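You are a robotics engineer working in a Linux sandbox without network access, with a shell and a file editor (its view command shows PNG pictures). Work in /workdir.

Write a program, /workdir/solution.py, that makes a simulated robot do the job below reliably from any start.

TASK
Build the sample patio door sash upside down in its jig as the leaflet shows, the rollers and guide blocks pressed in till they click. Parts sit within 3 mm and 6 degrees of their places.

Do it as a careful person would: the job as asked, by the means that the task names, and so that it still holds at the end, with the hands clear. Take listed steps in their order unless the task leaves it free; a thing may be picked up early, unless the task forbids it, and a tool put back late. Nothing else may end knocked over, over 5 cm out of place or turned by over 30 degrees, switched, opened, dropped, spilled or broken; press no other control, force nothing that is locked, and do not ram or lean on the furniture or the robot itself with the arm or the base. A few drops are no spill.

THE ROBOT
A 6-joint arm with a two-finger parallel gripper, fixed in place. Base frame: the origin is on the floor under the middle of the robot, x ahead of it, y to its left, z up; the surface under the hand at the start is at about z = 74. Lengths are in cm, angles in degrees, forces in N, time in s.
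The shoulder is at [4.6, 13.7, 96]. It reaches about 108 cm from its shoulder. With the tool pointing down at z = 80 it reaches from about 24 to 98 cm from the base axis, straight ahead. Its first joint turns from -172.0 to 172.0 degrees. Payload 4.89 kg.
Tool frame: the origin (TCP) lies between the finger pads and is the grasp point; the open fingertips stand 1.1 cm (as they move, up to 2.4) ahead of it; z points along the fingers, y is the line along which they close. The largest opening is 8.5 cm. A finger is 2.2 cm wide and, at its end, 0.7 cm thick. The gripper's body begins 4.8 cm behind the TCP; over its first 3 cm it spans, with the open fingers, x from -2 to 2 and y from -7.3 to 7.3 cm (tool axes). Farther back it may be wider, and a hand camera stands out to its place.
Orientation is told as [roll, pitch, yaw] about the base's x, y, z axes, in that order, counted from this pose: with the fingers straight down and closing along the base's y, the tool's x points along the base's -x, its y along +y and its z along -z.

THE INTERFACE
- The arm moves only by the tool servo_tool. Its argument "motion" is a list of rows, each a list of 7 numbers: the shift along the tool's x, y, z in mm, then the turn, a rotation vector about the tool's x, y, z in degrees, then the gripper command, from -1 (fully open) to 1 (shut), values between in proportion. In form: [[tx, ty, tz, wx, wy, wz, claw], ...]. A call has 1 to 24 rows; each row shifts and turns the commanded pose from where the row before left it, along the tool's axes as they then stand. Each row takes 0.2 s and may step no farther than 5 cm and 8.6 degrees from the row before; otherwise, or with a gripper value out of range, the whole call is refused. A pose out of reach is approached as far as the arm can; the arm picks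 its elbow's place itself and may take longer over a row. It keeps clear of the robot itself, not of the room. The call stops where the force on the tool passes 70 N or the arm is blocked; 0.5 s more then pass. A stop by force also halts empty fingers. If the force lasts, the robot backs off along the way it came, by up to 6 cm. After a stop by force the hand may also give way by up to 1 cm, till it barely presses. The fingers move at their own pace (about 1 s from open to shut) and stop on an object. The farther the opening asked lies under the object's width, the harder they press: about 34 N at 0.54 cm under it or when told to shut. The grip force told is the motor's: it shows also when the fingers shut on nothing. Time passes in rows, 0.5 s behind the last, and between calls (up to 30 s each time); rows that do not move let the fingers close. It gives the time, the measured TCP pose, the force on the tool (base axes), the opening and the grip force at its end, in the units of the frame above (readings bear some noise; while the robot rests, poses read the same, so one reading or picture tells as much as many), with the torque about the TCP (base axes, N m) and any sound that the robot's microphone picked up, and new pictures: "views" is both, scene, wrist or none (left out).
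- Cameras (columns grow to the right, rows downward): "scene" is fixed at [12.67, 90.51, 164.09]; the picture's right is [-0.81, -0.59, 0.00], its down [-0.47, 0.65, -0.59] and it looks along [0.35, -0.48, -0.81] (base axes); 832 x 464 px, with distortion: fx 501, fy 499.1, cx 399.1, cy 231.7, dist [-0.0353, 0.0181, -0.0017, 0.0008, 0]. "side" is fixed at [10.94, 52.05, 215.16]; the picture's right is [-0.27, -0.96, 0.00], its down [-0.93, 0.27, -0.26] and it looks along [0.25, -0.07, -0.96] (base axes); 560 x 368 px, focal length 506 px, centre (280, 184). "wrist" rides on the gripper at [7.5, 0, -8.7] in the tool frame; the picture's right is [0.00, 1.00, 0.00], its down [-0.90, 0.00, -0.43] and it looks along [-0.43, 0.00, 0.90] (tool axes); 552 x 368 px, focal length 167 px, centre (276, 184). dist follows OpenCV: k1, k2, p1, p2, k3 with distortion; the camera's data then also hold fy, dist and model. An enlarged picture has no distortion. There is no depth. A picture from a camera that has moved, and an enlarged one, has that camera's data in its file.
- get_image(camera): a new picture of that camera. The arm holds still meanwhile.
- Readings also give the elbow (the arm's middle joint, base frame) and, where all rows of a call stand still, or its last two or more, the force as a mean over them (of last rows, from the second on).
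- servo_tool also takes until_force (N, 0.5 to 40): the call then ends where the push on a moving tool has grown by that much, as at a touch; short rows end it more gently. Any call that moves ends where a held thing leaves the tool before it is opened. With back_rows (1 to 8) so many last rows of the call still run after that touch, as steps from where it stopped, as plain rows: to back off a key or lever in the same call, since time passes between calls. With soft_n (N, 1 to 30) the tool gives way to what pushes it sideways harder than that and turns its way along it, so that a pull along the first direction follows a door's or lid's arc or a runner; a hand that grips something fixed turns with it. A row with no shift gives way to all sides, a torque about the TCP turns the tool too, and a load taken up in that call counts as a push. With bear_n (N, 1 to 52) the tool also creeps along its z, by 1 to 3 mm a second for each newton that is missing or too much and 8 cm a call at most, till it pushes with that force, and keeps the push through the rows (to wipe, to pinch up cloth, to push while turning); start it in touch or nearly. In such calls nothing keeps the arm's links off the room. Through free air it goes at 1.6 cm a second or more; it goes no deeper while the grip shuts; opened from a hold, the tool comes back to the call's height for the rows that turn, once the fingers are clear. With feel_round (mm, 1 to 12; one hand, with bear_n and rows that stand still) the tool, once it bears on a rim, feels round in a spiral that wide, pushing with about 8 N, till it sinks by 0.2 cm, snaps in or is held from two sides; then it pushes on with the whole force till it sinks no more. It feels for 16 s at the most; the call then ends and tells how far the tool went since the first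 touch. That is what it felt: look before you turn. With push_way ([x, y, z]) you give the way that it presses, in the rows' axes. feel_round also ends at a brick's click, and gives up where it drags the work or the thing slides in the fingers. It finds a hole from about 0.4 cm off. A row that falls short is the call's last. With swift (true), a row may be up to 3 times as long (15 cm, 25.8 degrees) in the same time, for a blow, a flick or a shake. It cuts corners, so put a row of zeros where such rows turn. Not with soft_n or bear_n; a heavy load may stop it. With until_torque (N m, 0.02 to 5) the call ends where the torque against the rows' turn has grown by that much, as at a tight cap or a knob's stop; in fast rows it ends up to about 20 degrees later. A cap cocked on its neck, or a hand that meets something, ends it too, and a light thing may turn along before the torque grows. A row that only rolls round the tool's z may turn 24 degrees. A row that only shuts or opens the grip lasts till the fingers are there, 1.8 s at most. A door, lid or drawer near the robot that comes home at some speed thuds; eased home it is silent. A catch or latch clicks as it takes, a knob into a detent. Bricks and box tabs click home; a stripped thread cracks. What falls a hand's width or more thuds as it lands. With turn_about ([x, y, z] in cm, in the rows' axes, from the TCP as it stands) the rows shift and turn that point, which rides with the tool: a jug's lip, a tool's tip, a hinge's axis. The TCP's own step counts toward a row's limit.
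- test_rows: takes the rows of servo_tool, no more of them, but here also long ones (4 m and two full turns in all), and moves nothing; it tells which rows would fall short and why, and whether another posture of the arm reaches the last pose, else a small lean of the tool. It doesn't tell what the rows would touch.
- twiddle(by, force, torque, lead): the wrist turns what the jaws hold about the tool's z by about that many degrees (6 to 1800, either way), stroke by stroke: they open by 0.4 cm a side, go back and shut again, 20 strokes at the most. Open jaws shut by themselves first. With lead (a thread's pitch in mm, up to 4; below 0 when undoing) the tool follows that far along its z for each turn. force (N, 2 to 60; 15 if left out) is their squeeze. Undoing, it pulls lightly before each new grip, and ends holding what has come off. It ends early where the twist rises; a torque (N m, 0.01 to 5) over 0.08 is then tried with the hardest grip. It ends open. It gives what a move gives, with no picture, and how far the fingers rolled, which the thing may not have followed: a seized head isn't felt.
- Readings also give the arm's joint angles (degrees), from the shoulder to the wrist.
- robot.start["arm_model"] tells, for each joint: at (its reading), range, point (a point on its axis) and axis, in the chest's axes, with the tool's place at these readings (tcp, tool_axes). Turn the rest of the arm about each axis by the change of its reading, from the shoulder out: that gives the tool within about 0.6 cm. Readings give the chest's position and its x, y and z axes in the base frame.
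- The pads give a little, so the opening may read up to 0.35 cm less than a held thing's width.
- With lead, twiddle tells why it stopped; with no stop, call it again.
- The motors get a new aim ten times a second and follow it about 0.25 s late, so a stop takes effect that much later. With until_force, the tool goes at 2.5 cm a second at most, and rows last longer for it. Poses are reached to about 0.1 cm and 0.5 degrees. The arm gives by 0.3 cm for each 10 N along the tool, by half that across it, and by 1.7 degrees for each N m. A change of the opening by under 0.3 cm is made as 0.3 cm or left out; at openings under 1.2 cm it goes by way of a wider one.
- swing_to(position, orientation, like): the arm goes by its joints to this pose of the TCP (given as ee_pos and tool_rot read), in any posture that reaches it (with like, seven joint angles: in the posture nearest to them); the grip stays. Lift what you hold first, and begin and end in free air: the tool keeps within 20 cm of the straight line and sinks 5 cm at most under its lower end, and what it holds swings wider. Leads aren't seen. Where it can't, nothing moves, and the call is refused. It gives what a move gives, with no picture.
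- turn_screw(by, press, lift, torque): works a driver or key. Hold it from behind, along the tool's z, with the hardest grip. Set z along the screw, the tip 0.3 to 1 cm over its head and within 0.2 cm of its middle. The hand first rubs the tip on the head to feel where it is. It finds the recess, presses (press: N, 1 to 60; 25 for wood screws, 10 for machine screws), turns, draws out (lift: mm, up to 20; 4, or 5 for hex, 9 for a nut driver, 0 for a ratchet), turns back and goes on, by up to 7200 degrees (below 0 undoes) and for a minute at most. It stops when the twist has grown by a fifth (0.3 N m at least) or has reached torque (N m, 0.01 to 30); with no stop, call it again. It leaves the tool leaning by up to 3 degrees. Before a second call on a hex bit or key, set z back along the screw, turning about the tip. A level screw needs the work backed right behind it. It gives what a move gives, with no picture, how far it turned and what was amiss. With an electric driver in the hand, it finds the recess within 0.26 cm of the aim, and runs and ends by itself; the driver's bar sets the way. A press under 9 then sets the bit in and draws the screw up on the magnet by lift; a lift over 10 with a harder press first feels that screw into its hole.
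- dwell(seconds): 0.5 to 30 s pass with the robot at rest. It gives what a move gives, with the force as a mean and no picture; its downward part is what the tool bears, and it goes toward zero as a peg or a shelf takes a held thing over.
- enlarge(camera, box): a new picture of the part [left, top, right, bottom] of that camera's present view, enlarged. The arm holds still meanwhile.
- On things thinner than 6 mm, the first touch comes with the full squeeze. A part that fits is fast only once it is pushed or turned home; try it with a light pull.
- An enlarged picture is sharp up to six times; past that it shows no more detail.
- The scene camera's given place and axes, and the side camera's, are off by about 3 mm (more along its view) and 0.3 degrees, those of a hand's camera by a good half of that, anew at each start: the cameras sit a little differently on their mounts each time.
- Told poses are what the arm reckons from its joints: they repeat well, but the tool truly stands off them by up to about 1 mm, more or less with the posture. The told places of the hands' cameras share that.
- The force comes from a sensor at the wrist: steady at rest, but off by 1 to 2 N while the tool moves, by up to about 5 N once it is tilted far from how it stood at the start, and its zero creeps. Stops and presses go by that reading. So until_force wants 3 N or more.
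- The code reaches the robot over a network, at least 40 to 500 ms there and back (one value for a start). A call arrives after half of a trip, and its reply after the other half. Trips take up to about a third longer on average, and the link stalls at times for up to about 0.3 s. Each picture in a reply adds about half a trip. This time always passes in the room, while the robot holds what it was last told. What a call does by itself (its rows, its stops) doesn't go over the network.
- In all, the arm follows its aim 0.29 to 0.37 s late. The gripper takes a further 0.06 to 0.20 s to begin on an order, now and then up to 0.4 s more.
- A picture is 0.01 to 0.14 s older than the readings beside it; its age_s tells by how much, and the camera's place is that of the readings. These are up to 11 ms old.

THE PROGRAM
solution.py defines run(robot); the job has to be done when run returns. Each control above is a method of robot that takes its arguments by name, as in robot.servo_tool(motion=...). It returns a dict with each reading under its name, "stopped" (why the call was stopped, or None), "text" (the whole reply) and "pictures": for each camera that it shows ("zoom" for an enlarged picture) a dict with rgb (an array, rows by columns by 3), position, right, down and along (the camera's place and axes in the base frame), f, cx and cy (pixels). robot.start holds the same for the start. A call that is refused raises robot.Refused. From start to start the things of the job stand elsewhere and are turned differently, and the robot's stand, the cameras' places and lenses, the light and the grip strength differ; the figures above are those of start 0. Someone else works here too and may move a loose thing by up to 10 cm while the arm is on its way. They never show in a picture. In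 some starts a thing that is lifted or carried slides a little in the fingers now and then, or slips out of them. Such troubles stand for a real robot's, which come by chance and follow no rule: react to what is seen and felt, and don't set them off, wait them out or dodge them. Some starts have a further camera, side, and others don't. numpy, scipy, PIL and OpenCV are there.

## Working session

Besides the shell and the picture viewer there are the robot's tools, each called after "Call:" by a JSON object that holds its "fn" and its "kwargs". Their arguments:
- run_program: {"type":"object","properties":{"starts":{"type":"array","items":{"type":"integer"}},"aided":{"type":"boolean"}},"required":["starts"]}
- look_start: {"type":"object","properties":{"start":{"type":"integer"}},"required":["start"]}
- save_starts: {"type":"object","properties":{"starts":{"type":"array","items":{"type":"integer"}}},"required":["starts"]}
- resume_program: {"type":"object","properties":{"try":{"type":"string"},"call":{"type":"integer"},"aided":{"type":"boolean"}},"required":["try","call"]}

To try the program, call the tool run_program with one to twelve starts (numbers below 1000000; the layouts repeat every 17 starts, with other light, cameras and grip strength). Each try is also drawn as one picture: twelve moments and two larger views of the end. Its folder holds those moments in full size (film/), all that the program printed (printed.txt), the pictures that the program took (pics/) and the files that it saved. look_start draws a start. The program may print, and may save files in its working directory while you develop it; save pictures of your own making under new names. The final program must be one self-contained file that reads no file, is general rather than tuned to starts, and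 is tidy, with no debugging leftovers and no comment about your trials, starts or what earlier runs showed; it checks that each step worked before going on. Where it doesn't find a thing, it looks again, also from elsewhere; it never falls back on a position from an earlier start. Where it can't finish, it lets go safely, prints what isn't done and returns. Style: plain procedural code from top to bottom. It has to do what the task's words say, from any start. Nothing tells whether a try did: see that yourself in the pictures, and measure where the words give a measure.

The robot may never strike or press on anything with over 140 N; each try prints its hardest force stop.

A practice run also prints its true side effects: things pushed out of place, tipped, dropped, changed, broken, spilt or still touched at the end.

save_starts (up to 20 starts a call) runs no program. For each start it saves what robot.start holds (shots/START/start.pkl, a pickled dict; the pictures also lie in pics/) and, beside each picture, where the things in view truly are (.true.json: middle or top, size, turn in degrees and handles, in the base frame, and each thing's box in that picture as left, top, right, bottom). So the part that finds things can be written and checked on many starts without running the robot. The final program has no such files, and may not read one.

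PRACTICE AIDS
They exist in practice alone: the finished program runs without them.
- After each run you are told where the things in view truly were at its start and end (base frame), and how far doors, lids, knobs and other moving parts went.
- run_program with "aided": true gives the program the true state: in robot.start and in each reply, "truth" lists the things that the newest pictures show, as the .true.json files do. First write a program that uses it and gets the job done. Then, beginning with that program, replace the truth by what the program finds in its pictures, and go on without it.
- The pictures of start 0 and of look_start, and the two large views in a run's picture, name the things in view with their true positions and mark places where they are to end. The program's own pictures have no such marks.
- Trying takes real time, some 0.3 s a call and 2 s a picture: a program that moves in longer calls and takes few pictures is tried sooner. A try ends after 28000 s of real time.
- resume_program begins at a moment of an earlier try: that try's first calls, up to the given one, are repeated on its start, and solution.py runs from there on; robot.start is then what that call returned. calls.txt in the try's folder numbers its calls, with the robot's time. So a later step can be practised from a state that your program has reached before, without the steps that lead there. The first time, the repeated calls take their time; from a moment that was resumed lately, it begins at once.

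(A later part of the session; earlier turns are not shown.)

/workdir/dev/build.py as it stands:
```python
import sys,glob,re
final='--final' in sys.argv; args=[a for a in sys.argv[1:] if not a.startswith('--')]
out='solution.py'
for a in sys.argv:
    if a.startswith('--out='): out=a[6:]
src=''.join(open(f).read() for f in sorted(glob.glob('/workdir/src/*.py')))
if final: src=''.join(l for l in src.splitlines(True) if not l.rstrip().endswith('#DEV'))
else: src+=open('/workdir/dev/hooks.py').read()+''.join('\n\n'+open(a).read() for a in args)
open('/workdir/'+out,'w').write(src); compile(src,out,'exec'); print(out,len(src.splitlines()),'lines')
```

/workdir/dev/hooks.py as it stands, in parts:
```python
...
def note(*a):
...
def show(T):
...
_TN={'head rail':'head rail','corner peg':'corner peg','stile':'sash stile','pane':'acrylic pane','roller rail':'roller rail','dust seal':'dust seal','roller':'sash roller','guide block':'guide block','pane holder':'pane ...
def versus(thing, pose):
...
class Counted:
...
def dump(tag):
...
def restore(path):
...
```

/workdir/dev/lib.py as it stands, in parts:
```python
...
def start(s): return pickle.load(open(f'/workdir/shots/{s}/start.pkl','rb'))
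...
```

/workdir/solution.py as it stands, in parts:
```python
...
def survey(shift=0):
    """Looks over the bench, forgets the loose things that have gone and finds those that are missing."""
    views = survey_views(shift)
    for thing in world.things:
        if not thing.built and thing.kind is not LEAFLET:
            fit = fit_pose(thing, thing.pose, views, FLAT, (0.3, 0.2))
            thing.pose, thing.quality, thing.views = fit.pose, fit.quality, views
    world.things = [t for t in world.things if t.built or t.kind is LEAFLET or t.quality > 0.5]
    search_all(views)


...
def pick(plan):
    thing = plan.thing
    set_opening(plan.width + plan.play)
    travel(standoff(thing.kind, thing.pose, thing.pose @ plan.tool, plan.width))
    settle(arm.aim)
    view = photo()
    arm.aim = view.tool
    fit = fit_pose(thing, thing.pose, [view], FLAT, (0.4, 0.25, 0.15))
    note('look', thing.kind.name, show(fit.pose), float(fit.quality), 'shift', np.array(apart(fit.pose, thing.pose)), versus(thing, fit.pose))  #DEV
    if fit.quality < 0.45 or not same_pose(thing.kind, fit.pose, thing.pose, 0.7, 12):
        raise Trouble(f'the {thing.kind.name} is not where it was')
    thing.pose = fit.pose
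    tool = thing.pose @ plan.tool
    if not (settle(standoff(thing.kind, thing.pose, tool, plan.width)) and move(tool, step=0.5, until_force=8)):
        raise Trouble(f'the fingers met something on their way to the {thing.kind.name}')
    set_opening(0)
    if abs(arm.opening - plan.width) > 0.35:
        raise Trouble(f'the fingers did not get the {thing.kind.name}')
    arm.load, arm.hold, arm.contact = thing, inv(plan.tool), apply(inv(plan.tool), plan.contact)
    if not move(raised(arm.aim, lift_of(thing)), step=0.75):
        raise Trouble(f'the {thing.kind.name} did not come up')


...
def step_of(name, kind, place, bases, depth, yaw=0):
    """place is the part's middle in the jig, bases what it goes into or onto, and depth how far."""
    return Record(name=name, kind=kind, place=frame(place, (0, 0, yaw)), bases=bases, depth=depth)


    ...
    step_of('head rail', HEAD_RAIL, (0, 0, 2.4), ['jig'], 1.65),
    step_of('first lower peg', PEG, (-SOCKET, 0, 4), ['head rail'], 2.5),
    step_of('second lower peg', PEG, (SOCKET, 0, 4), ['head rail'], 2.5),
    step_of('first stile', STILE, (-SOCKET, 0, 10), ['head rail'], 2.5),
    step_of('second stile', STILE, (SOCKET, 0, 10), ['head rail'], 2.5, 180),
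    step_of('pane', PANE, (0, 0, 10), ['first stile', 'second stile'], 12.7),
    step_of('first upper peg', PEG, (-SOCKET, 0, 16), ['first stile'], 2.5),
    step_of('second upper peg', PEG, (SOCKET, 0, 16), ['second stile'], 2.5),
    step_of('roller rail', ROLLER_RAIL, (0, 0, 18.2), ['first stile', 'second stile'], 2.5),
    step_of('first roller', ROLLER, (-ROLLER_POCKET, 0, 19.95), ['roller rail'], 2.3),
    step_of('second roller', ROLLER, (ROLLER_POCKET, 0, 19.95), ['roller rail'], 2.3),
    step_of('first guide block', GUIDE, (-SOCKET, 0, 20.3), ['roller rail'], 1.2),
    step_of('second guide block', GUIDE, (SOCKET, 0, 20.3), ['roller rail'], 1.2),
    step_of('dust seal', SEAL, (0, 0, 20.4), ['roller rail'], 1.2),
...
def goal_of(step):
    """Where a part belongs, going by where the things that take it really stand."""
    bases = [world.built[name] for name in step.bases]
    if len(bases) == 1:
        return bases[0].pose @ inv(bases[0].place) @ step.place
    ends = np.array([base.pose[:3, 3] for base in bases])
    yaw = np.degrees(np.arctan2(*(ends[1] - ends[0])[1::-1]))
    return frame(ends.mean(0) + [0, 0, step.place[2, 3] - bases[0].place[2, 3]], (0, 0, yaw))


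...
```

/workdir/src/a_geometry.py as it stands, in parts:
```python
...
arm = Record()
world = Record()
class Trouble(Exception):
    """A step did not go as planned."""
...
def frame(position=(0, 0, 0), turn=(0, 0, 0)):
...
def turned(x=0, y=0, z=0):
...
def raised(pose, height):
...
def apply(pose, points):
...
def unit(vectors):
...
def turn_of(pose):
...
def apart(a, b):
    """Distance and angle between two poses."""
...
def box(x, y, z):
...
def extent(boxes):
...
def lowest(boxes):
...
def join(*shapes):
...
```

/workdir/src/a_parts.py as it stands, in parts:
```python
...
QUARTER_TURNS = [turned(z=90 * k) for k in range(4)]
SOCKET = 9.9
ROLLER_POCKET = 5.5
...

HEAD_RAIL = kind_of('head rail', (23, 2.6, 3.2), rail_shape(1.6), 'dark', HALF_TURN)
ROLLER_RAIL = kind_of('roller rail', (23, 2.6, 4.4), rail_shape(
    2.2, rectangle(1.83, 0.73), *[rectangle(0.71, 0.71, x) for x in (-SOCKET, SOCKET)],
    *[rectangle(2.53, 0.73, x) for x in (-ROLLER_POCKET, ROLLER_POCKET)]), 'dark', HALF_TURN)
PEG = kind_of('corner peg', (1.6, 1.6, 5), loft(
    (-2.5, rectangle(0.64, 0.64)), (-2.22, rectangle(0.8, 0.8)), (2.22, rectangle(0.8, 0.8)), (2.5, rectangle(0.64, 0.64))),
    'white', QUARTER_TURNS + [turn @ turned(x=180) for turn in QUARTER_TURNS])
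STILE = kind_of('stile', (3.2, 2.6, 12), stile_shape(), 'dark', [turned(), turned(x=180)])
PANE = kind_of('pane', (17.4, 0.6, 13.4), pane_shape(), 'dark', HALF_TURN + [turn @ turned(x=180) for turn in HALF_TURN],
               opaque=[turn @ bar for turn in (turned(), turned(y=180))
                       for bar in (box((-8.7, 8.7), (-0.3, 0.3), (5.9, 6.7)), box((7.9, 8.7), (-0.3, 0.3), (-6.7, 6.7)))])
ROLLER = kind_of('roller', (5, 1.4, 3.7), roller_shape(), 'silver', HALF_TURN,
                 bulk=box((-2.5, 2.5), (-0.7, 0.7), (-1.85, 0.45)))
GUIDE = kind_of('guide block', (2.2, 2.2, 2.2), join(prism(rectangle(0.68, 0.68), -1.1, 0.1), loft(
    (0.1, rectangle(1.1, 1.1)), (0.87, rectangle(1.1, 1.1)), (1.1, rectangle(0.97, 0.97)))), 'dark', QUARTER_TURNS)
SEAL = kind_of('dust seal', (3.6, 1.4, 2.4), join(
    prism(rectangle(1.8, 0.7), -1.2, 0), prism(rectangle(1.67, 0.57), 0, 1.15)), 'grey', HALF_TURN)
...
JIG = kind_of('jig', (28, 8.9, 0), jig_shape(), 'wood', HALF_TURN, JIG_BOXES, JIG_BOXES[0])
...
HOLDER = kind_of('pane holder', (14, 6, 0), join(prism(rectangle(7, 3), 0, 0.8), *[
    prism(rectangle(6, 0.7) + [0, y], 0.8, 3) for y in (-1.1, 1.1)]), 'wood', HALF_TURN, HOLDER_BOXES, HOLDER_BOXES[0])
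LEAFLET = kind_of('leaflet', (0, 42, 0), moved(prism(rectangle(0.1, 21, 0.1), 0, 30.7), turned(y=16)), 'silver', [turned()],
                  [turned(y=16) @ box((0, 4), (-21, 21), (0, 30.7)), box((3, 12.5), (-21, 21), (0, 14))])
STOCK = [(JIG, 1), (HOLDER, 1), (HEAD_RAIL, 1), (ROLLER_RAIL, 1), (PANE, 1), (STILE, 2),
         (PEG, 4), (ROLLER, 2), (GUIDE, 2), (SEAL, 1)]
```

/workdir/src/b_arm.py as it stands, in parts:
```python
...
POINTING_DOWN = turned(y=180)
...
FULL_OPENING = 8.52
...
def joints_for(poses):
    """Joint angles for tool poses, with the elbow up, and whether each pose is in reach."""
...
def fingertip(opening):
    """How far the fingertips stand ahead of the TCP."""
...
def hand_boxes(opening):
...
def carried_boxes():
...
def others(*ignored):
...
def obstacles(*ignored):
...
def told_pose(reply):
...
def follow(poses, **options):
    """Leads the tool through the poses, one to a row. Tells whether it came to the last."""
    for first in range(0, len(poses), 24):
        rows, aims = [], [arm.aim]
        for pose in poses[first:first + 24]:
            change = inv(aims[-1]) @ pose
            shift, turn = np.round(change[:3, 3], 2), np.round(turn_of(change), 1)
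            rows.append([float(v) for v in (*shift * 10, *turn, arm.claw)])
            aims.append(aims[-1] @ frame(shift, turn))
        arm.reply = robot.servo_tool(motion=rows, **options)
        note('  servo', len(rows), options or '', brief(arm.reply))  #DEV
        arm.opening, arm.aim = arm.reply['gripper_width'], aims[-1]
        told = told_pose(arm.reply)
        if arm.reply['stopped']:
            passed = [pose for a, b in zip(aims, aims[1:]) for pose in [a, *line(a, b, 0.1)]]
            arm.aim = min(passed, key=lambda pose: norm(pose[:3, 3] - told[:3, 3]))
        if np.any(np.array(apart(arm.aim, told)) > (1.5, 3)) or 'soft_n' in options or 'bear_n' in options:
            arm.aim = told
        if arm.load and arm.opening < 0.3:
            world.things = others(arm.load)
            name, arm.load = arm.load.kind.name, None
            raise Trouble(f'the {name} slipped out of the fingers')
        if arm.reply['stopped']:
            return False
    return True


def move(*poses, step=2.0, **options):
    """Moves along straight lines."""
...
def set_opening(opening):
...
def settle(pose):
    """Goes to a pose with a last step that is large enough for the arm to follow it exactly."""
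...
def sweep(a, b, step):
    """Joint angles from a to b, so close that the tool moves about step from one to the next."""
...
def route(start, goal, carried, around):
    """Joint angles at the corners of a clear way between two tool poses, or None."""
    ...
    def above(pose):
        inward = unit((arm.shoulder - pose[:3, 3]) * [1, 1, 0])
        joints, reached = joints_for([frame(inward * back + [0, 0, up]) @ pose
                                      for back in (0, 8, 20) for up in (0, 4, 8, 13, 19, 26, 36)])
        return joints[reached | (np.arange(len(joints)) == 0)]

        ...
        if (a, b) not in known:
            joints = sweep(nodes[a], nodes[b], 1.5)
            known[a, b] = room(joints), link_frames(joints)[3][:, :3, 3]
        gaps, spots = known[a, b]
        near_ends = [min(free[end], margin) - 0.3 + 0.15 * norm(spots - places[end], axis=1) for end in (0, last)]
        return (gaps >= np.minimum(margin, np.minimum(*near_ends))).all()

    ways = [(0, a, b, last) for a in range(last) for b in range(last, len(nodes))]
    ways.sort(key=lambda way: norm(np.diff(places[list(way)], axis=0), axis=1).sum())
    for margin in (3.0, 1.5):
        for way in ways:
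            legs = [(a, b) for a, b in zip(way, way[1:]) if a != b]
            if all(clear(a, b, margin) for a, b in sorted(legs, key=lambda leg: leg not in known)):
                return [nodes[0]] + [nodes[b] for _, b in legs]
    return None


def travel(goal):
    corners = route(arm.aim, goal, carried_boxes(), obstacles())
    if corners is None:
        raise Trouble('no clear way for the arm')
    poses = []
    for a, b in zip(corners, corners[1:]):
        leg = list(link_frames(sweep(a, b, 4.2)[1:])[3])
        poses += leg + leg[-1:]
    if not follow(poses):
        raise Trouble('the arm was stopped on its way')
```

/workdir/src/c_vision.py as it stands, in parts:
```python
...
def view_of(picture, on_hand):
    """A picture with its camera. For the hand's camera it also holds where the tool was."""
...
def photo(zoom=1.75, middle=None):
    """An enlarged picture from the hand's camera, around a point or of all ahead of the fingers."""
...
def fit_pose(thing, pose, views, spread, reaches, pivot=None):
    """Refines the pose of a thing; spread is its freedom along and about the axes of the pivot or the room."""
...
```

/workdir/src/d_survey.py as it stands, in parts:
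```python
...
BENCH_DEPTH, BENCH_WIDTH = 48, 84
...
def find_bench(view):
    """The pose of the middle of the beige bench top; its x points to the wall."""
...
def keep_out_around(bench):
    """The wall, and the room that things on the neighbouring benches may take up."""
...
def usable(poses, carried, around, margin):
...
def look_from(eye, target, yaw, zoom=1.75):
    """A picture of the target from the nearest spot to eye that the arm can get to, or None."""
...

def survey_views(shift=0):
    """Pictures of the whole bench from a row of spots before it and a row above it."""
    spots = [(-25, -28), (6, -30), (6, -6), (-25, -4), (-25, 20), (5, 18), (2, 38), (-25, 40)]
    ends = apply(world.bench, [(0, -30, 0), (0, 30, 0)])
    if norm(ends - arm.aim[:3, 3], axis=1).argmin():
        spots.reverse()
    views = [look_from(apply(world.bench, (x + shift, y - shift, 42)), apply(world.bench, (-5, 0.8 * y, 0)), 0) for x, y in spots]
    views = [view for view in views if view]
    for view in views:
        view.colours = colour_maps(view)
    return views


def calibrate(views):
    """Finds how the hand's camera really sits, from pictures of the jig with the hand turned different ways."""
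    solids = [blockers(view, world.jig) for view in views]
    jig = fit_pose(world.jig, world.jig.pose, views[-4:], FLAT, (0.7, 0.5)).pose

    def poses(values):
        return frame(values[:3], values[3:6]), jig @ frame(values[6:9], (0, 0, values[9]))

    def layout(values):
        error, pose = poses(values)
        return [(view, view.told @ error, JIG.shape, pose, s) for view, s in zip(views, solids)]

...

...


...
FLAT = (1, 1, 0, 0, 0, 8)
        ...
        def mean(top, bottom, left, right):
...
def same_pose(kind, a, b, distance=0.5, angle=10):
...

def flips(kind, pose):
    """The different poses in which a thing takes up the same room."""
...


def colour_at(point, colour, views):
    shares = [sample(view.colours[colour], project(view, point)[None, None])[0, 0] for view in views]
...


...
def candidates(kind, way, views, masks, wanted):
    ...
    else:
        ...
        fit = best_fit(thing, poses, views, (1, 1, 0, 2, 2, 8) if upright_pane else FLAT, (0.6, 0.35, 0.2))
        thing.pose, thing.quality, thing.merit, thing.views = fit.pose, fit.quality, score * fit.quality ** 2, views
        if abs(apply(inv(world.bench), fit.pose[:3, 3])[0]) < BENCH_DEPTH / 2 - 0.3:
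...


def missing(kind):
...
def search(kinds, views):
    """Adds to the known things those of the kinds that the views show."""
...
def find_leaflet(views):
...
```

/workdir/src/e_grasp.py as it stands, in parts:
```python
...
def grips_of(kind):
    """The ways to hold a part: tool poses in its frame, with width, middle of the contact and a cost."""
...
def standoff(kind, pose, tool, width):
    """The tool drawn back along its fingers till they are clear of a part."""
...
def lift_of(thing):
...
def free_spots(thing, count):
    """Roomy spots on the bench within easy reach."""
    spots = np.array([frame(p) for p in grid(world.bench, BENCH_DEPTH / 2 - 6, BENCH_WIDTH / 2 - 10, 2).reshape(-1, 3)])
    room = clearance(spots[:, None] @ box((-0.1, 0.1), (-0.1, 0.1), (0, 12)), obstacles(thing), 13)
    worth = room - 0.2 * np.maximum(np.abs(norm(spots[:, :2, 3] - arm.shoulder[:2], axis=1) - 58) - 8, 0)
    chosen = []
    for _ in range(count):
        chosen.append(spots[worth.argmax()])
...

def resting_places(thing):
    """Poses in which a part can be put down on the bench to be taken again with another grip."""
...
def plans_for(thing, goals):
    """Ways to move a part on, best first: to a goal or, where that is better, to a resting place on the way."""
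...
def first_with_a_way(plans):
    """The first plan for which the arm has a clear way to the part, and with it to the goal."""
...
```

```bash
cd /workdir && cat runs/022_start1/o.txt | cut -c1-250 | grep -v '^\[[0-9]*\] $'; grep 'PRESS 10' -A1 runs/022_start1/o.txt | head -2; ls runs/022_start1/pics runs/022_start1/film
```

```text
[2]   servo 2  t797.5 [46.87, 49.04, 92.21] [-11.9, -2.8, 92.1] F[-0.8, -0.4, -0.1] w0.0  stops so far: 1, the hardest at 70 N
[2]   servo 24 {'until_force': 10} t803.4 [50.2, 48.6, 93.3] [-8.7, -2.3, 91.5] F[-1.2, -0.2, -0.4] w0.0  stops so far: 1, the hardest at 70 N
[2]   servo 24 {'until_force': 10} t809.1 [53.56, 48.16, 94.37] [-5.2, -1.4, 90.9] F[-0.9, -0.3, -0.5] w0.0  stops so far: 1, the hardest at 70 N
[2]   servo 24 {'until_force': 10} t814.8 [56.97, 47.74, 95.5] [-2.0, -0.8, 90.3] F[-1.3, -0.2, -0.5] w0.0  stops so far: 1, the hardest at 70 N
[2]   servo 12 {'until_force': 10} t818.1 [58.62, 47.5, 96.06] [0.1, -0.3, 89.8] F[-1.2, 0.1, 0.2] w0.0  stops so far: 1, the hardest at 70 N
[2] PRESS 10 -1.95 [-1.2, 0.1, 0.2] ERR [-19.57  30.02  19.19] yaw 89.8/-78.0 tilt 0.0/0
[2] time: 818.1 | ee_pos: [58.62, 47.5, 96.06] | tool_rot: [0.1, -0.3, 89.8] | ft_force: [-1.2, 0.1, 0.2] | torque: [-0.02, -0.17, 0.0] | gripper_width: 0.0 | gripper_force: 20.2 | joint angles: [31.1, 31.5, 0.0, 76.3, 107.9, 89.7, -58.8] | elbow: [2
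[2]   servo 3  t819.7 [58.62, 47.48, 100.56] [0.0, -0.3, 89.8] F[-1.0, -0.7, -0.8] w0.0  stops so far: 1, the hardest at 70 N
[2] pressed ERR [-19.57  30.02  19.19] yaw 89.8/-78.0 tilt 0.0/0
[2]   servo 3  t821.5 [58.6, 41.94, 100.76] [0.0, -0.3, 89.8] F[-0.7, -0.4, -0.3] w0.0  stops so far: 1, the hardest at 70 N
[2]   servo 24 {'until_force': 10} t827.4 [58.6, 42.0, 97.27] [0.0, -0.2, 89.8] F[-1.1, -0.1, -0.2] w0.0  stops so far: 1, the hardest at 70 N
[2]   servo 7 {'until_force': 10} t829.7 [58.58, 42.01, 96.22] [0.1, -0.2, 89.8] F[-0.9, -0.8, 0.1] w0.0  stops so far: 1, the hardest at 70 N
[2] PRESS 10 -1.99 [-0.9, -0.8, 0.1] ERR [ 1.54 24.74 19.24] yaw 89.5/-7.0 tilt 0.0/90
[2]   servo 1 {'until_force': 15} t830.8 [58.58, 42.01, 96.23] [0.1, -0.2, 89.8] F[-0.6, -0.4, 0.1] w0.0  stops so far: 1, the hardest at 70 N
[2] PRESS 15 -1.98 [-0.6, -0.4, 0.1] ERR [ 1.54 24.74 19.24] yaw 89.5/-7.0 tilt 0.0/90
[2]   servo 1 {'until_force': 20} t831.8 [58.58, 42.01, 96.22] [0.1, -0.2, 89.8] F[-0.7, -0.7, -0.2] w0.0  stops so far: 1, the hardest at 70 N
[2] PRESS 20 -1.99 [-0.7, -0.7, -0.2] ERR [ 1.54 24.74 19.24] yaw 89.5/-7.0 tilt 0.0/90
[2]   servo 1 {'until_force': 26} t832.9 [58.58, 42.01, 96.23] [0.1, -0.2, 89.8] F[-0.9, -0.8, 0.1] w0.0  stops so far: 1, the hardest at 70 N
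[2] PRESS 26 -1.98 [-0.9, -0.8, 0.1] ERR [ 1.54 24.74 19.24] yaw 89.5/-7.0 tilt 0.0/90
[2]   servo 1 {'until_force': 33} t833.9 [58.58, 42.01, 96.23] [0.1, -0.2, 89.8] F[-0.7, -0.6, 0.0] w0.0  stops so far: 1, the hardest at 70 N
[2] PRESS 33 -1.98 [-0.7, -0.6, 0.0] ERR [ 1.54 24.74 19.24] yaw 89.5/-7.0 tilt 0.0/90
[2]   servo 1 {'until_force': 40} t835.0 [58.58, 42.01, 96.23] [0.1, -0.2, 89.8] F[-1.0, -0.6, 0.2] w0.0  stops so far: 1, the hardest at 70 N
[2] PRESS 40 -1.98 [-1.0, -0.6, 0.2] ERR [ 1.54 24.74 19.24] yaw 89.5/-7.0 tilt 0.0/90
[2]   servo 3  t836.4 [58.61, 41.97, 100.76] [0.0, -0.2, 89.8] F[-1.0, -0.4, -0.7] w0.0  stops so far: 1, the hardest at 70 N
[2] pressed ERR [ 1.54 24.74 19.24] yaw 89.5/-7.0 tilt 0.0/90
[2]   servo 3  t838.2 [58.6, 37.56, 100.32] [0.0, -0.3, 89.8] F[-0.9, -0.5, 0.0] w0.0  stops so far: 1, the hardest at 70 N
[2]   servo 24 {'until_force': 10} t843.7 [58.61, 37.61, 97.93] [0.1, -0.2, 89.8] F[-0.7, -0.9, 0.9] w0.0 stopped in row 22: the force on the tool changed by as much as was asked; the commanded po stops so far: 1, the hardest at 70 N
[2] PRESS 10 0.12 [-0.7, -0.9, 0.9] ERR [ 0.02 -0.22 -0.11] yaw 89.5/90.0 tilt 0.0/0
[2]   servo 15 {'until_force': 15} t845.9 [58.62, 37.58, 97.83] [-0.1, -0.3, 89.9] F[-0.9, -0.2, -0.1] w0.0 stopped in row 7: the force on the tool changed by as much as was asked; the commanded pos heard: snap stops so far: 1, the hardest at 70 N
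[2] PRESS 15 0.02 [-0.9, -0.2, -0.1] ERR [ 0.02 -0.12 -0.01] yaw 89.5/90.0 tilt 0.0/0
[2]   servo 14 {'until_force': 20} t848.4 [58.73, 37.58, 97.83] [-0.4, -0.2, 89.9] F[-0.8, -0.4, 1.0] w0.0 stopped in row 9: the force on the tool changed by as much as was asked; the commanded pos stops so far: 1, the hardest at 70 N
[2] PRESS 20 0.02 [-0.8, -0.4, 1.0] ERR [-0.08 -0.12 -0.01] yaw 89.5/90.0 tilt 0.0/0
[2]   servo 14 {'until_force': 26} t851.2 [58.7, 37.59, 97.82] [-0.6, -0.1, 89.8] F[-0.7, -0.7, 2.8] w0.0 stopped in row 11: the force on the tool changed by as much as was asked; the commanded po stops so far: 1, the hardest at 70 N
[2] PRESS 26 0.01 [-0.7, -0.7, 2.8] ERR [-0.08 -0.12 -0.01] yaw 89.5/90.0 tilt 0.0/0
[2]   servo 14 {'until_force': 33} t854.7 [58.76, 37.6, 97.82] [-0.4, -0.1, 89.8] F[-1.3, 0.0, 3.0] w0.0 stopped in row 14: the force on the tool changed by as much as was asked; the commanded po stops so far: 1, the hardest at 70 N
[2] PRESS 33 0.01 [-1.3, 0.0, 3.0] ERR [-0.08 -0.12 -0.01] yaw 89.5/90.0 tilt 0.0/0
[3]   servo 14 {'until_force': 40} t858.6 [58.7, 37.62, 97.82] [-0.6, 0.0, 89.9] F[-1.2, -0.8, 3.7] w0.0 stopped in row 14: the force on the tool changed by as much as was asked; the commanded po stops so far: 1, the hardest at 70 N
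[3] PRESS 40 0.01 [-1.2, -0.8, 3.7] ERR [-0.08 -0.22 -0.01] yaw 89.5/90.0 tilt 0.0/0
[3]   servo 2  t859.9 [58.61, 37.56, 100.17] [0.0, -0.2, 89.9] F[-1.2, 0.0, -0.6] w0.0  stops so far: 1, the hardest at 70 N
[3] pressed ERR [ 0.02 -0.22 -0.01] yaw 89.5/90.0 tilt 0.0/0
[2] PRESS 10 -1.95 [-1.2, 0.1, 0.2] ERR [-19.57  30.02  19.19] yaw 89.8/-78.0 tilt 0.0/0
[2] time: 818.1 | ee_pos: [58.62, 47.5, 96.06] | tool_rot: [0.1, -0.3, 89.8] | ft_force: [-1.2, 0.1, 0.2] | torque: [-0.02, -0.17, 0.0] | gripper_width: 0.0 | gripper_force: 20.2 | joint angles: [31.1, 31.5, 0.0, 76.3, 107.9, 89.7, -58.8] | elbow: [24.71, 12.1, 132.2] | joints allow a turn about the tool's z of: [230.0, -110.0] | chest position: [-0.0, -0.01, 96.0] | chest axes: [[1.0, 0.0, 0.0], [0.0, 1.0, 0.0], [0.0, 0.0, 1.0]] | stops so far: 1, the hardest at 70 N
runs/022_start1/film:
00_328s.png
01_367s.png
02_386s.png
03_441s.png
04_490s.png
05_520s.png
06_578s.png
07_610s.png
08_682s.png
09_759s.png
10_803s.png
11_860s.png

runs/022_start1/pics:
465_zoom.json
465_zoom.png
467_zoom.json
467_zoom.png
474_zoom.json
474_zoom.png
476_zoom.json
476_zoom.png
485_zoom.json
485_zoom.png
487_zoom.json
487_zoom.png
496_zoom.json
496_zoom.png
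```

View /workdir/runs/022_start1/film.png

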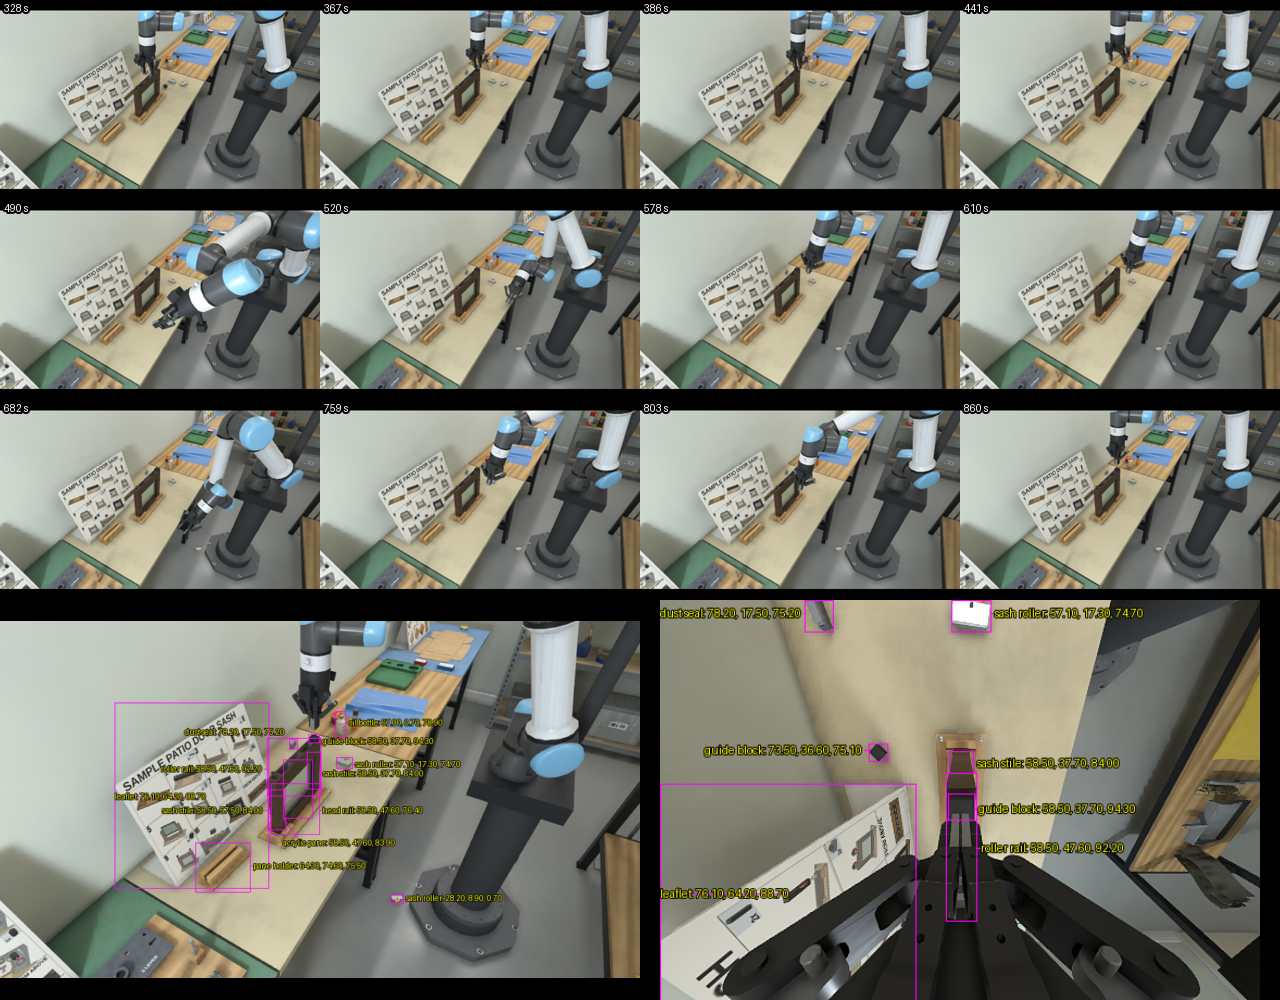

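```bash
cd /workdir && grep -B3 'TROUBLE' runs/021_start1/o.txt | cut -c1-260; cat > src/f_task.py <<'EOF'


# ---------------------------------------------------------------- the steps of the leaflet

def step_of(name, kind, place, bases, depth, yaw=0):
    """place is the part's middle in the jig, bases what it goes into or onto, and depth how far."""
    return Record(name=name, kind=kind, place=frame(place, (0, 0, yaw)), bases=bases, depth=depth, clicks=kind in (ROLLER, GUIDE))


STEPS = [
    step_of('head rail', HEAD_RAIL, (0, 0, 2.4), ['jig'], 1.65),
    step_of('first lower peg', PEG, (-SOCKET, 0, 3.9), ['head rail'], 2.6),
    step_of('second lower peg', PEG, (SOCKET, 0, 3.9), ['head rail'], 2.6),
    step_of('first stile', STILE, (-SOCKET, 0, 10), ['head rail'], 2.4),
    step_of('second stile', STILE, (SOCKET, 0, 10), ['head rail'], 2.4, 180),
    step_of('pane', PANE, (0, 0, 9.9), ['first stile', 'second stile'], 12.8),
    step_of('first upper peg', PEG, (-SOCKET, 0, 15.9), ['first stile'], 2.6),
    step_of('second upper peg', PEG, (SOCKET, 0, 15.9), ['second stile'], 2.6),
    step_of('roller rail', ROLLER_RAIL, (0, 0, 18.2), ['first stile', 'second stile'], 2.4),
    step_of('first roller', ROLLER, (-ROLLER_POCKET, 0, 19.9), ['roller rail'], 2.35),
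    step_of('second roller', ROLLER, (ROLLER_POCKET, 0, 19.9), ['roller rail'], 2.35),
    step_of('first guide block', GUIDE, (-SOCKET, 0, 20.3), ['roller rail'], 1.2),
    step_of('second guide block', GUIDE, (SOCKET, 0, 20.3), ['roller rail'], 1.2),
    step_of('dust seal', SEAL, (0, 0, 20.4), ['roller rail'], 1.2),
]
HOVER = 2.0


def goal_of(step):
    """Where a part belongs, going by where the things that take it really stand."""
    bases = [world.built[name] for name in step.bases]
    if len(bases) == 1:
        return bases[0].pose @ inv(bases[0].place) @ step.place
    ends = np.array([base.pose[:3, 3] for base in bases])
    yaw = np.degrees(np.arctan2(*(ends[1] - ends[0])[1::-1]))
    return frame(ends.mean(0) + [0, 0, step.place[2, 3] - bases[0].place[2, 3]], (0, 0, yaw))


def goals_of(step):
    """The goal in all its equal turns; a small part may also be let go when it is short of its seat."""
    shorts = [0] if step.kind not in (ROLLER, GUIDE, SEAL) else np.arange(0, step.depth - 0.55, 0.3)
    return [Record(pose=raised(goal_of(step), short) @ turn, turn=turn, short=short,
                   rise=step.depth - short + HOVER, cost=1.5 * short, final=True)
            for turn in step.kind.alike for short in shorts]


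# ---------------------------------------------------------------- taking and putting down

def close_ups(thing):
    """Pictures of a part near the fingers, taken at rest. They also tell where the tool is."""
    settle(arm.aim)
    if thing.kind is STILE:
        views = [photo(3, apply(thing.pose, (0, 0, z))) for z in (-5, 5)]
    else:
        views = [photo(3, thing.pose[:3, 3] - [0, 0, 1]) if thing.kind.half[0] < 3 else photo()]
    arm.aim = views[-1].tool
    return views


def identify(thing):
    """Takes a close look at a loose part. Tells whether it lies as was thought."""
    views = close_ups(thing)
    fits = [fit_pose(thing, pose, views, FLAT, (0.5, 0.3, 0.15)) for pose in flips(thing.kind, thing.pose, 0.7)]
    fit = max(fits, key=lambda fit: fit.quality * (1.08 if fit is fits[0] else 1))
    note('look', thing.kind.name, show(fit.pose), np.array([f.quality for f in fits]), fit.count, 'shift', np.array(apart(fit.pose, thing.pose)), versus(thing, fit.pose))  #DEV
    if fit.quality < 0.45 or fit.count < 10:
        world.things = others(thing)
        raise Trouble(f'the {thing.kind.name} is not where it was')
    as_thought = fit is fits[0] and np.all(np.array(apart(fit.pose, thing.pose)) < (0.6, 8))
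    thing.pose = fit.pose
    return as_thought


def pick(plan):
    """Takes a part and lifts it. Does not where a close look calls for another plan."""
    thing = plan.thing
    set_opening(plan.width + plan.play)
    travel(standoff(thing.kind, thing.pose, thing.pose @ plan.tool, plan.width))
    if not identify(thing):
        return False
    tool = thing.pose @ plan.tool
    above = standoff(thing.kind, thing.pose, tool, plan.width)
    if not (settle(above) and move(tool, step=0.5, until_force=8)):
        move(above)
        raise Trouble(f'the fingers met something on their way to the {thing.kind.name}')
    set_opening(0)
    if abs(arm.opening - plan.width) > 0.35:
        set_opening(plan.width + plan.play)
        move(above)
        raise Trouble(f'the fingers did not get the {thing.kind.name}')
    arm.load, arm.hold, arm.contact, arm.snapped = thing, inv(plan.tool), apply(inv(plan.tool), plan.contact), False
    if not move(raised(arm.aim, lift_of(thing)), step=0.75):
        raise Trouble(f'the {thing.kind.name} did not come up')
    return True


def measure_hold():
    """Finds how the part lies in the fingers now; it may have slid. Gives the pictures."""
    load = arm.load
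    load.pose = arm.aim @ arm.hold
    views = close_ups(load)
    pivot = arm.aim @ frame(arm.contact)

    def fit_from(x, z, angle):
        pose = pivot @ frame((x, 0, z), (0, angle, 0)) @ inv(pivot) @ load.pose
        return fit_pose(load, pose, views, (0.2, 0.04, 0.15, 0.1, 2, 0.3), (0.4, 0.25, 0.12, 0.08, 0.05), pivot)

    fit = fit_from(0, 0, 0)
    slid = max(itertools.starmap(fit_from, itertools.product((-0.5, 0, 0.5), (-0.3, 0.3, 0.9), (-12, -5, 0, 5, 12))),
               key=lambda fit: fit.quality * (fit.count > 0.6 * 20))
    note('  alt', float(fit.quality), float(slid.quality), np.array(apart(fit.pose, slid.pose)), versus(load, slid.pose))  #DEV
    if slid.quality > fit.quality + 0.06:
        fit = slid
    change = inv(pivot) @ fit.pose @ inv(load.pose) @ pivot  #DEV
    note('hold', load.kind.name, change[:3, 3], turn_of(change), float(fit.quality), fit.count, versus(load, fit.pose))  #DEV
    load.pose, arm.hold = fit.pose, inv(arm.aim) @ fit.pose
    return views


def release():
    """Opens the fingers and draws them back from the part."""
    thing, width = arm.load, arm.opening
    thing.pose, arm.load = arm.aim @ arm.hold, None
    set_opening(width + 1.2)
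    move(standoff(thing.kind, thing.pose, arm.aim, width))


def put_down(rest):
    """Sets the held part on the bench."""
    thing = arm.load
    travel(raised(rest.pose, rest.rise) @ inv(arm.hold))
    measure_hold()
    seat = rest.pose @ inv(arm.hold)
    settle(raised(seat, 0.6))
    move(raised(seat, -0.4), step=0.2, until_force=4)
    release()
    thing.pose = rest.pose
    identify(thing)


# ---------------------------------------------------------------- fitting a part

TRIALS = [(0, 0, 0), (0, 0, 0), (0.15, 0, 0), (-0.15, 0, 0), (0, 0.15, 0), (0, -0.15, 0), (0, 0, 1), (0, 0, -1),
          (0.15, 0.15, 0), (-0.15, -0.15, 0), (0.15, -0.15, 0), (-0.15, 0.15, 0)]


def height_over(pose):
    return arm.reply['ee_pos'][2] - pose[2, 3]


def line_up(step, turn, trial):
    """Measures the held part and what takes it, and brings it over its place. Gives the tool's pose at the seat."""
    views = measure_hold()
    for base in (world.built[name] for name in step.bases):
        fit = fit_pose(base, base.pose, views, (0.03, 0.03, 0, 0, 0, 0.1), (0.25, 0.12, 0.08))
        note('base', base.kind.name, (fit.pose - base.pose)[:3, 3], apart(fit.pose, base.pose)[1], float(fit.quality), fit.count, versus(base, fit.pose))  #DEV
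        if fit.quality > 0.4:
            base.pose = fit.pose
    seat = goal_of(step) @ frame((*trial[:2], 0), (0, 0, trial[2])) @ turn @ inv(arm.hold)
    if not usable([raised(seat, step.depth - 0.6)], hand_boxes(arm.opening), obstacles(), 0)[0]:
        raise Trouble(f'the {step.name} has slid too far in the fingers')
    move(raised(seat, step.depth + 1.5))
    settle(raised(seat, step.depth + 0.4))
    return seat


def insert(step, goal):
    """Leads the held part into its place and lets go of it."""
    travel(raised(goal.pose, goal.rise) @ inv(arm.hold))
    for trial in TRIALS:
        seat = line_up(step, goal.turn, trial)
        move(raised(seat, step.depth - 0.6), step=0.125, until_force=5)
        note('ENTRY', step.name, trial, step.depth - height_over(seat))  #DEV
        if height_over(seat) < step.depth - 0.35:
            move(raised(seat, goal.short - 0.2), step=0.5 if step.depth > 5 else 0.25, until_force=10)
            note('MISS', height_over(seat), 'short', goal.short)  #DEV
            if height_over(seat) < max(min(1.2, step.depth - 0.7), goal.short + 0.2):
                release()
                return
        move(raised(seat, step.depth + 1.2), step=0.75)
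    raise Trouble(f'the {step.name} would not go in')


def press(step, thing):
    """Pushes a part home with the shut fingertips, and feels whether it is at its seat."""
    rail = step.kind in (HEAD_RAIL, ROLLER_RAIL)
    set_opening(0)
    for x in (-8.6, 8.6) if rail else (0,):
        spot = goal_of(step) @ frame((x, 0, step.kind.half[2] + fingertip(0)))
        tops = np.array([spot @ turned(z=yaw + 90 * rail) @ POINTING_DOWN for yaw in (0, 180, 90, -90)])
        swing = np.abs(joints_for(tops)[0] - joints_for(arm.aim)[0]).max(1) + [0, 0, 200, 200]
        top = tops[np.where(usable(tops, hand_boxes(0), obstacles(thing), 0), swing, np.inf).argmin()]
        above = raised(top, max(thing.pose[2, 3] - goal_of(step)[2, 3], 0) + 2)
        travel(above)
        settle(above)
        move(raised(top, -0.6), step=0.2, until_force=7)
        note('PRESS', step.name, 7, height_over(top))  #DEV
        for force in (20, 32, 40) if step.clicks and -0.4 < height_over(top) < 0.5 else ():
            if not arm.snapped:
                move(raised(top, -2), step=0.15, until_force=force)
                note('PRESS', step.name, force, height_over(top), arm.snapped)  #DEV
        height = height_over(top)
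        move(raised(top, max(height, 0) + 2.5))
    if not -0.3 < height < 0.22:
        raise Trouble(f'the {step.name} is not at its seat')


def finish(step, thing):
    """Sees that a part is in its place, presses it home where that is needed, and counts it as built."""
    thing.pose = goal_of(step)
    views = close_ups(thing)
    fit = max((fit_pose(thing, raised(thing.pose, height), views, (0.05, 0.05, 0.2, 0.5, 0.5, 0.5), (0.3, 0.2, 0.12, 0.08))
               for height in (0, 0.5, 1)), key=lambda fit: fit.quality)
    note('placed', step.name, (fit.pose - thing.pose)[:3, 3], turn_of(inv(thing.pose) @ fit.pose), float(fit.quality), fit.count, versus(thing, fit.pose))  #DEV
    if step.clicks or fit.quality < 0.5 or not same_pose(step.kind, fit.pose, thing.pose, 0.25, 2 if step.kind.half[0] < 3 else 1):
        thing.pose = fit.pose
        press(step, thing)
        thing.pose = goal_of(step)
    else:
        thing.pose = fit_pose(thing, thing.pose, views, (0.05, 0.05, 0, 0, 0, 0.5), (0.3, 0.12, 0.08)).pose
    thing.built, thing.place, world.built[step.name] = True, step.place, thing


def work_on(step):
    """Moves a part for a step on by one grip: to its place, or to where it can be taken better."""
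    loose = [thing for thing in world.things if thing.kind is step.kind and not thing.built]
    if not loose:
        raise Trouble(f'no {step.kind.name} was found')
    plan = first_with_a_way(sorted((plan for thing in loose for plan in plans_for(thing, goals_of(step))), key=lambda plan: plan.cost))
    if plan is None:
        raise Trouble(f'there is no way to take the {step.name}')
    note('STEP', step.name, float(plan.cost), 'pick', show(plan.thing.pose @ plan.tool), 'place', show(plan.goal.pose @ plan.tool), plan.width, plan.goal.final)  #DEV
    if not pick(plan):
        return
    if plan.goal.final:
        insert(step, plan.goal)
        finish(step, plan.thing)
    else:
        put_down(plan.goal)


# ---------------------------------------------------------------- recovering

def search_all(views):
    for kinds in ([HOLDER], [HEAD_RAIL, ROLLER_RAIL, PANE, STILE], [PEG, ROLLER, GUIDE, SEAL]):
        search(kinds, views)


def survey(shift):
    """Looks over the bench, forgets the loose things that have gone and finds those that are missing."""
    views = survey_views(shift)
    for thing in world.things:
        if not thing.built and thing.kind is not LEAFLET:
            fit = fit_pose(thing, thing.pose, views, FLAT, (0.3, 0.2))
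            thing.pose, thing.quality = fit.pose, fit.quality
            if fit.quality < .6: note('   refit', thing.kind.name, float(fit.quality), versus(thing, fit.pose))  #DEV
    world.things = [t for t in world.things if t.built or t.kind is LEAFLET or t.quality > 0.5]
    search_all(views)
    note('survey: missing', [k.name for k, _ in STOCK if missing(k)], [(t.kind.name, versus(t, t.pose)) for t in world.things if off(t)])  #DEV


def lay_aside():
    """Puts the held part on the bench, whichever way it can be put down with the grip that it has."""
    thing = arm.load
    for rest in sorted(resting_places(thing), key=lambda rest: rest.cost + (rest.pose @ inv(arm.hold))[2, 2] * 10):
        tool = rest.pose @ inv(arm.hold)
        if (usable([tool], hand_boxes(arm.opening + 1.2), obstacles(), 0.05)[0]
                and route(arm.aim, raised(tool, rest.rise), carried_boxes(), obstacles())):
            return put_down(rest)
    raise Trouble(f'there is no place to put the {thing.kind.name} down')


def withdraw():
    """Raises the empty hand above all that is on the bench."""
    rise = max(world.top + 24 - arm.aim[2, 3], 4)
    inward = unit((arm.shoulder - arm.aim[:3, 3]) * [1, 1, 0])
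    for shift in ([0, 0, rise], inward * 8 + [0, 0, rise], inward * 16 + [0, 0, rise], [0, 0, 4]):
        if joints_for(frame(shift) @ arm.aim)[1][0] and route(arm.aim, frame(shift) @ arm.aim, carried_boxes(), obstacles()):
            return travel(frame(shift) @ arm.aim)


def recover(count):
    if arm.load:
        lay_aside()
    withdraw()
    survey((0, 4, -4)[count % 3])


# ---------------------------------------------------------------- the job

def look_around():
    """Finds the bench, the leaflet, the jig and the parts."""
    world.bench = find_bench(view_of(robot.start['pictures']['scene'], False))
    unknown = [box((9, 24), (-5, 42), (0, 15)), box((13, 24), (-5, 42), (0, 31)), box((-24, 24), (-42, 42), (0, 15))]
    world.keep_out = np.concatenate([keep_out_around(world.bench), world.bench @ np.array(unknown)])
    views = survey_views(0)
    find_leaflet(views)
    search([JIG], views)
    world.jig = world.built['jig'] = world.things[-1]
    world.jig.built, world.jig.place = True, np.eye(4)
    middle = world.jig.pose[:3, 3]
    calibrate(views + [view for view in (look_from(middle + [0, 0, 28], middle, yaw) for yaw in (-100, -15, 70, 155)) if view])
    world.top = world.bench[2, 3] = world.jig.pose[2, 3]
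    search_all(views)
    world.keep_out = keep_out_around(world.bench)


def build():
    """Does the steps in their order. After a trouble it looks over the bench again."""
    for step in STEPS:
        troubles = 0
        for _ in range(30):
            if step.name in world.built:
                break
            try:
                if world.upset:
                    recover(troubles - 1)
                    world.upset = False
                    dump('recovered')  #DEV
                work_on(step)
            except Trouble as trouble:
                note('TROUBLE', trouble)  #DEV
                troubles, world.upset = troubles + 1, True
                dump('trouble')  #DEV
                if troubles > 6:
                    raise
        dump(step.name)  #DEV
        if step.name not in world.built:
            raise Trouble(f'the {step.name} could not be brought to its place')


def run(the_robot):
    global robot
    robot = the_robot
    robot = Counted(the_robot)  #DEV
    vars(arm).update(reply=robot.start, claw=-1.0, opening=FULL_OPENING, load=None, snapped=False,
                     mount_error=np.eye(4), shoulder=np.array([6.0, 0, 96]))
    arm.whole_view = view_of(robot.start['pictures']['wrist'], True)
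    arm.aim = arm.whole_view.tool
    vars(world).update(top=74.0, scene_error=np.eye(4), things=[], built={}, upset=False)
    for kind, _ in STOCK[2:]:
        kind.grips = grips_of(kind)
    try:
        look_around()
        build()
    except Trouble as trouble:
        print('Stopped:', trouble)
    withdraw()
    left = [step.name for step in STEPS if step.name not in world.built]
    print('Not done: ' + ', '.join(left) if left else 'The sash is built.')
EOF
python3 - <<'EOF'
p='/workdir/src/d_survey.py'; s=open(p).read()
i=s.index('def flips'); j=s.index('def colour_at')
s=s[:i]+'''def flips(kind, pose, slack=0.01):
    """The pose of a thing, and the different ones in which it takes up the same room, give or take slack."""
    half, poses = extent(kind.bulk), [pose]
    for turn in [] if kind in (JIG, HOLDER) else CUBE_TURNS:
        other = pose @ frame(kind.bulk[:3, 3]) @ turn @ frame(-kind.bulk[:3, 3])
        other = raised(other, lowest(pose @ kind.boxes) - lowest(other @ kind.boxes))
        on_wheel = kind is ROLLER and other[2, 2] < -0.5
        if np.abs(extent(turn @ kind.bulk) - half).max() < slack and not on_wheel and not any(same_pose(kind, other, p) for p in poses):
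            poses.append(other)
    return poses


'''+s[j:]
s=s.replace("thing.pose, thing.quality, thing.merit, thing.views = fit.pose, fit.quality, score * fit.quality ** 2, views","thing.pose, thing.quality, thing.merit = fit.pose, fit.quality, score * fit.quality ** 2")
s=s.replace("def survey_views(shift=0)","def survey_views(shift)")
open(p,'w').write(s)
p='/workdir/src/a_parts.py'; s=open(p).read()
s=s.replace("SOCKET = 9.9","CUBE_TURNS = [frame(turn=turn) for turn in Rotation.create_group('O').as_rotvec(degrees=True)]\nSOCKET = 9.9")
open(p,'w').write(s)
p='/workdir/src/b_arm.py'; s=open(p).read()
s=s.replace("""        told = told_pose(arm.reply)
""","""        arm.snapped |= any(sound in str(arm.reply.get('heard')) for sound in ('snap', 'click'))
        told = told_pose(arm.reply)
""")
s=s.replace("""    ways.sort(key=lambda way: norm(np.diff(places[list(way)], axis=0), axis=1).sum())
""","""    over_edge = np.maximum(8 - BENCH_DEPTH / 2 - apply(inv(world.bench), places)[:, 0], 0) * (len(carried) > len(hand_boxes(0)))
    ways.sort(key=lambda way: norm(np.diff(places[list(way)], axis=0), axis=1).sum() + 5 * over_edge[list(way)].sum())
""").replace("for up in (0, 4, 8, 13, 19, 26, 36)","for up in (0, 2, 5, 9, 14, 19, 26, 36)")
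s=s.replace("sweep(a, b, 4.2)","sweep(a, b, 3 if arm.load else 4.2)")
open(p,'w').write(s)
p='/workdir/src/e_grasp.py'; s=open(p).read()
s=s.replace("BENCH_DEPTH / 2 - 6, BENCH_WIDTH / 2 - 10, 2)","BENCH_DEPTH / 2 - 8, BENCH_WIDTH / 2 - 10, 2)")
s=s.replace("- 58) - 8, 0)\n","- 58) - 8, 0)\n    worth -= 0.05 * norm(spots[:, :2, 3] - thing.pose[:2, 3], axis=1)\n")
open(p,'w').write(s)
EOF
cat >> dev/hooks.py <<'EOF'
def off(t):
    c = [u for u in (getattr(world, 'truth', None) or []) if u['name'] == _TN.get(t.kind.name)]
    return c and t.kind is not HOLDER and 0.4 < min(norm(u['centre'] - t.pose[:3, 3]) for u in c) < 6
def resume(the_robot, path):
    global robot
    robot = Counted(the_robot, restore(path))
EOF
cat > dev/rep.sh <<'EOF'
#!/bin/bash
# usage: rep.sh pattern runs...
p="$1"; shift
for d in "$@"; do echo "== $d"; grep -E "$p" $d/o.txt | cut -c1-${W:-200}; done
EOF
chmod +x dev/rep.sh; python3 dev/build.py
```

```text
[12]   servo 1  t457.9 [50.45, 15.83, 76.48] [-0.1, -30.0, 154.9] F[-0.9, -0.9, -1.0] w5.0  
[12]   servo 2  t459.1 [50.46, 15.83, 77.97] [-0.1, -30.0, 154.9] F[-0.6, -0.9, -1.9] w5.0  
[12]   servo 23  t463.5 [45.36, 32.84, 84.54] [12.8, 50.3, 159.4] F[0.9, -0.8, 0.5] w0.24 stopped in row 18: the held thing left the tool; the commanded pose is now the measured on 
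[12] TROUBLE the roller slipped out of the fingers
solution.py 1447 lines
```

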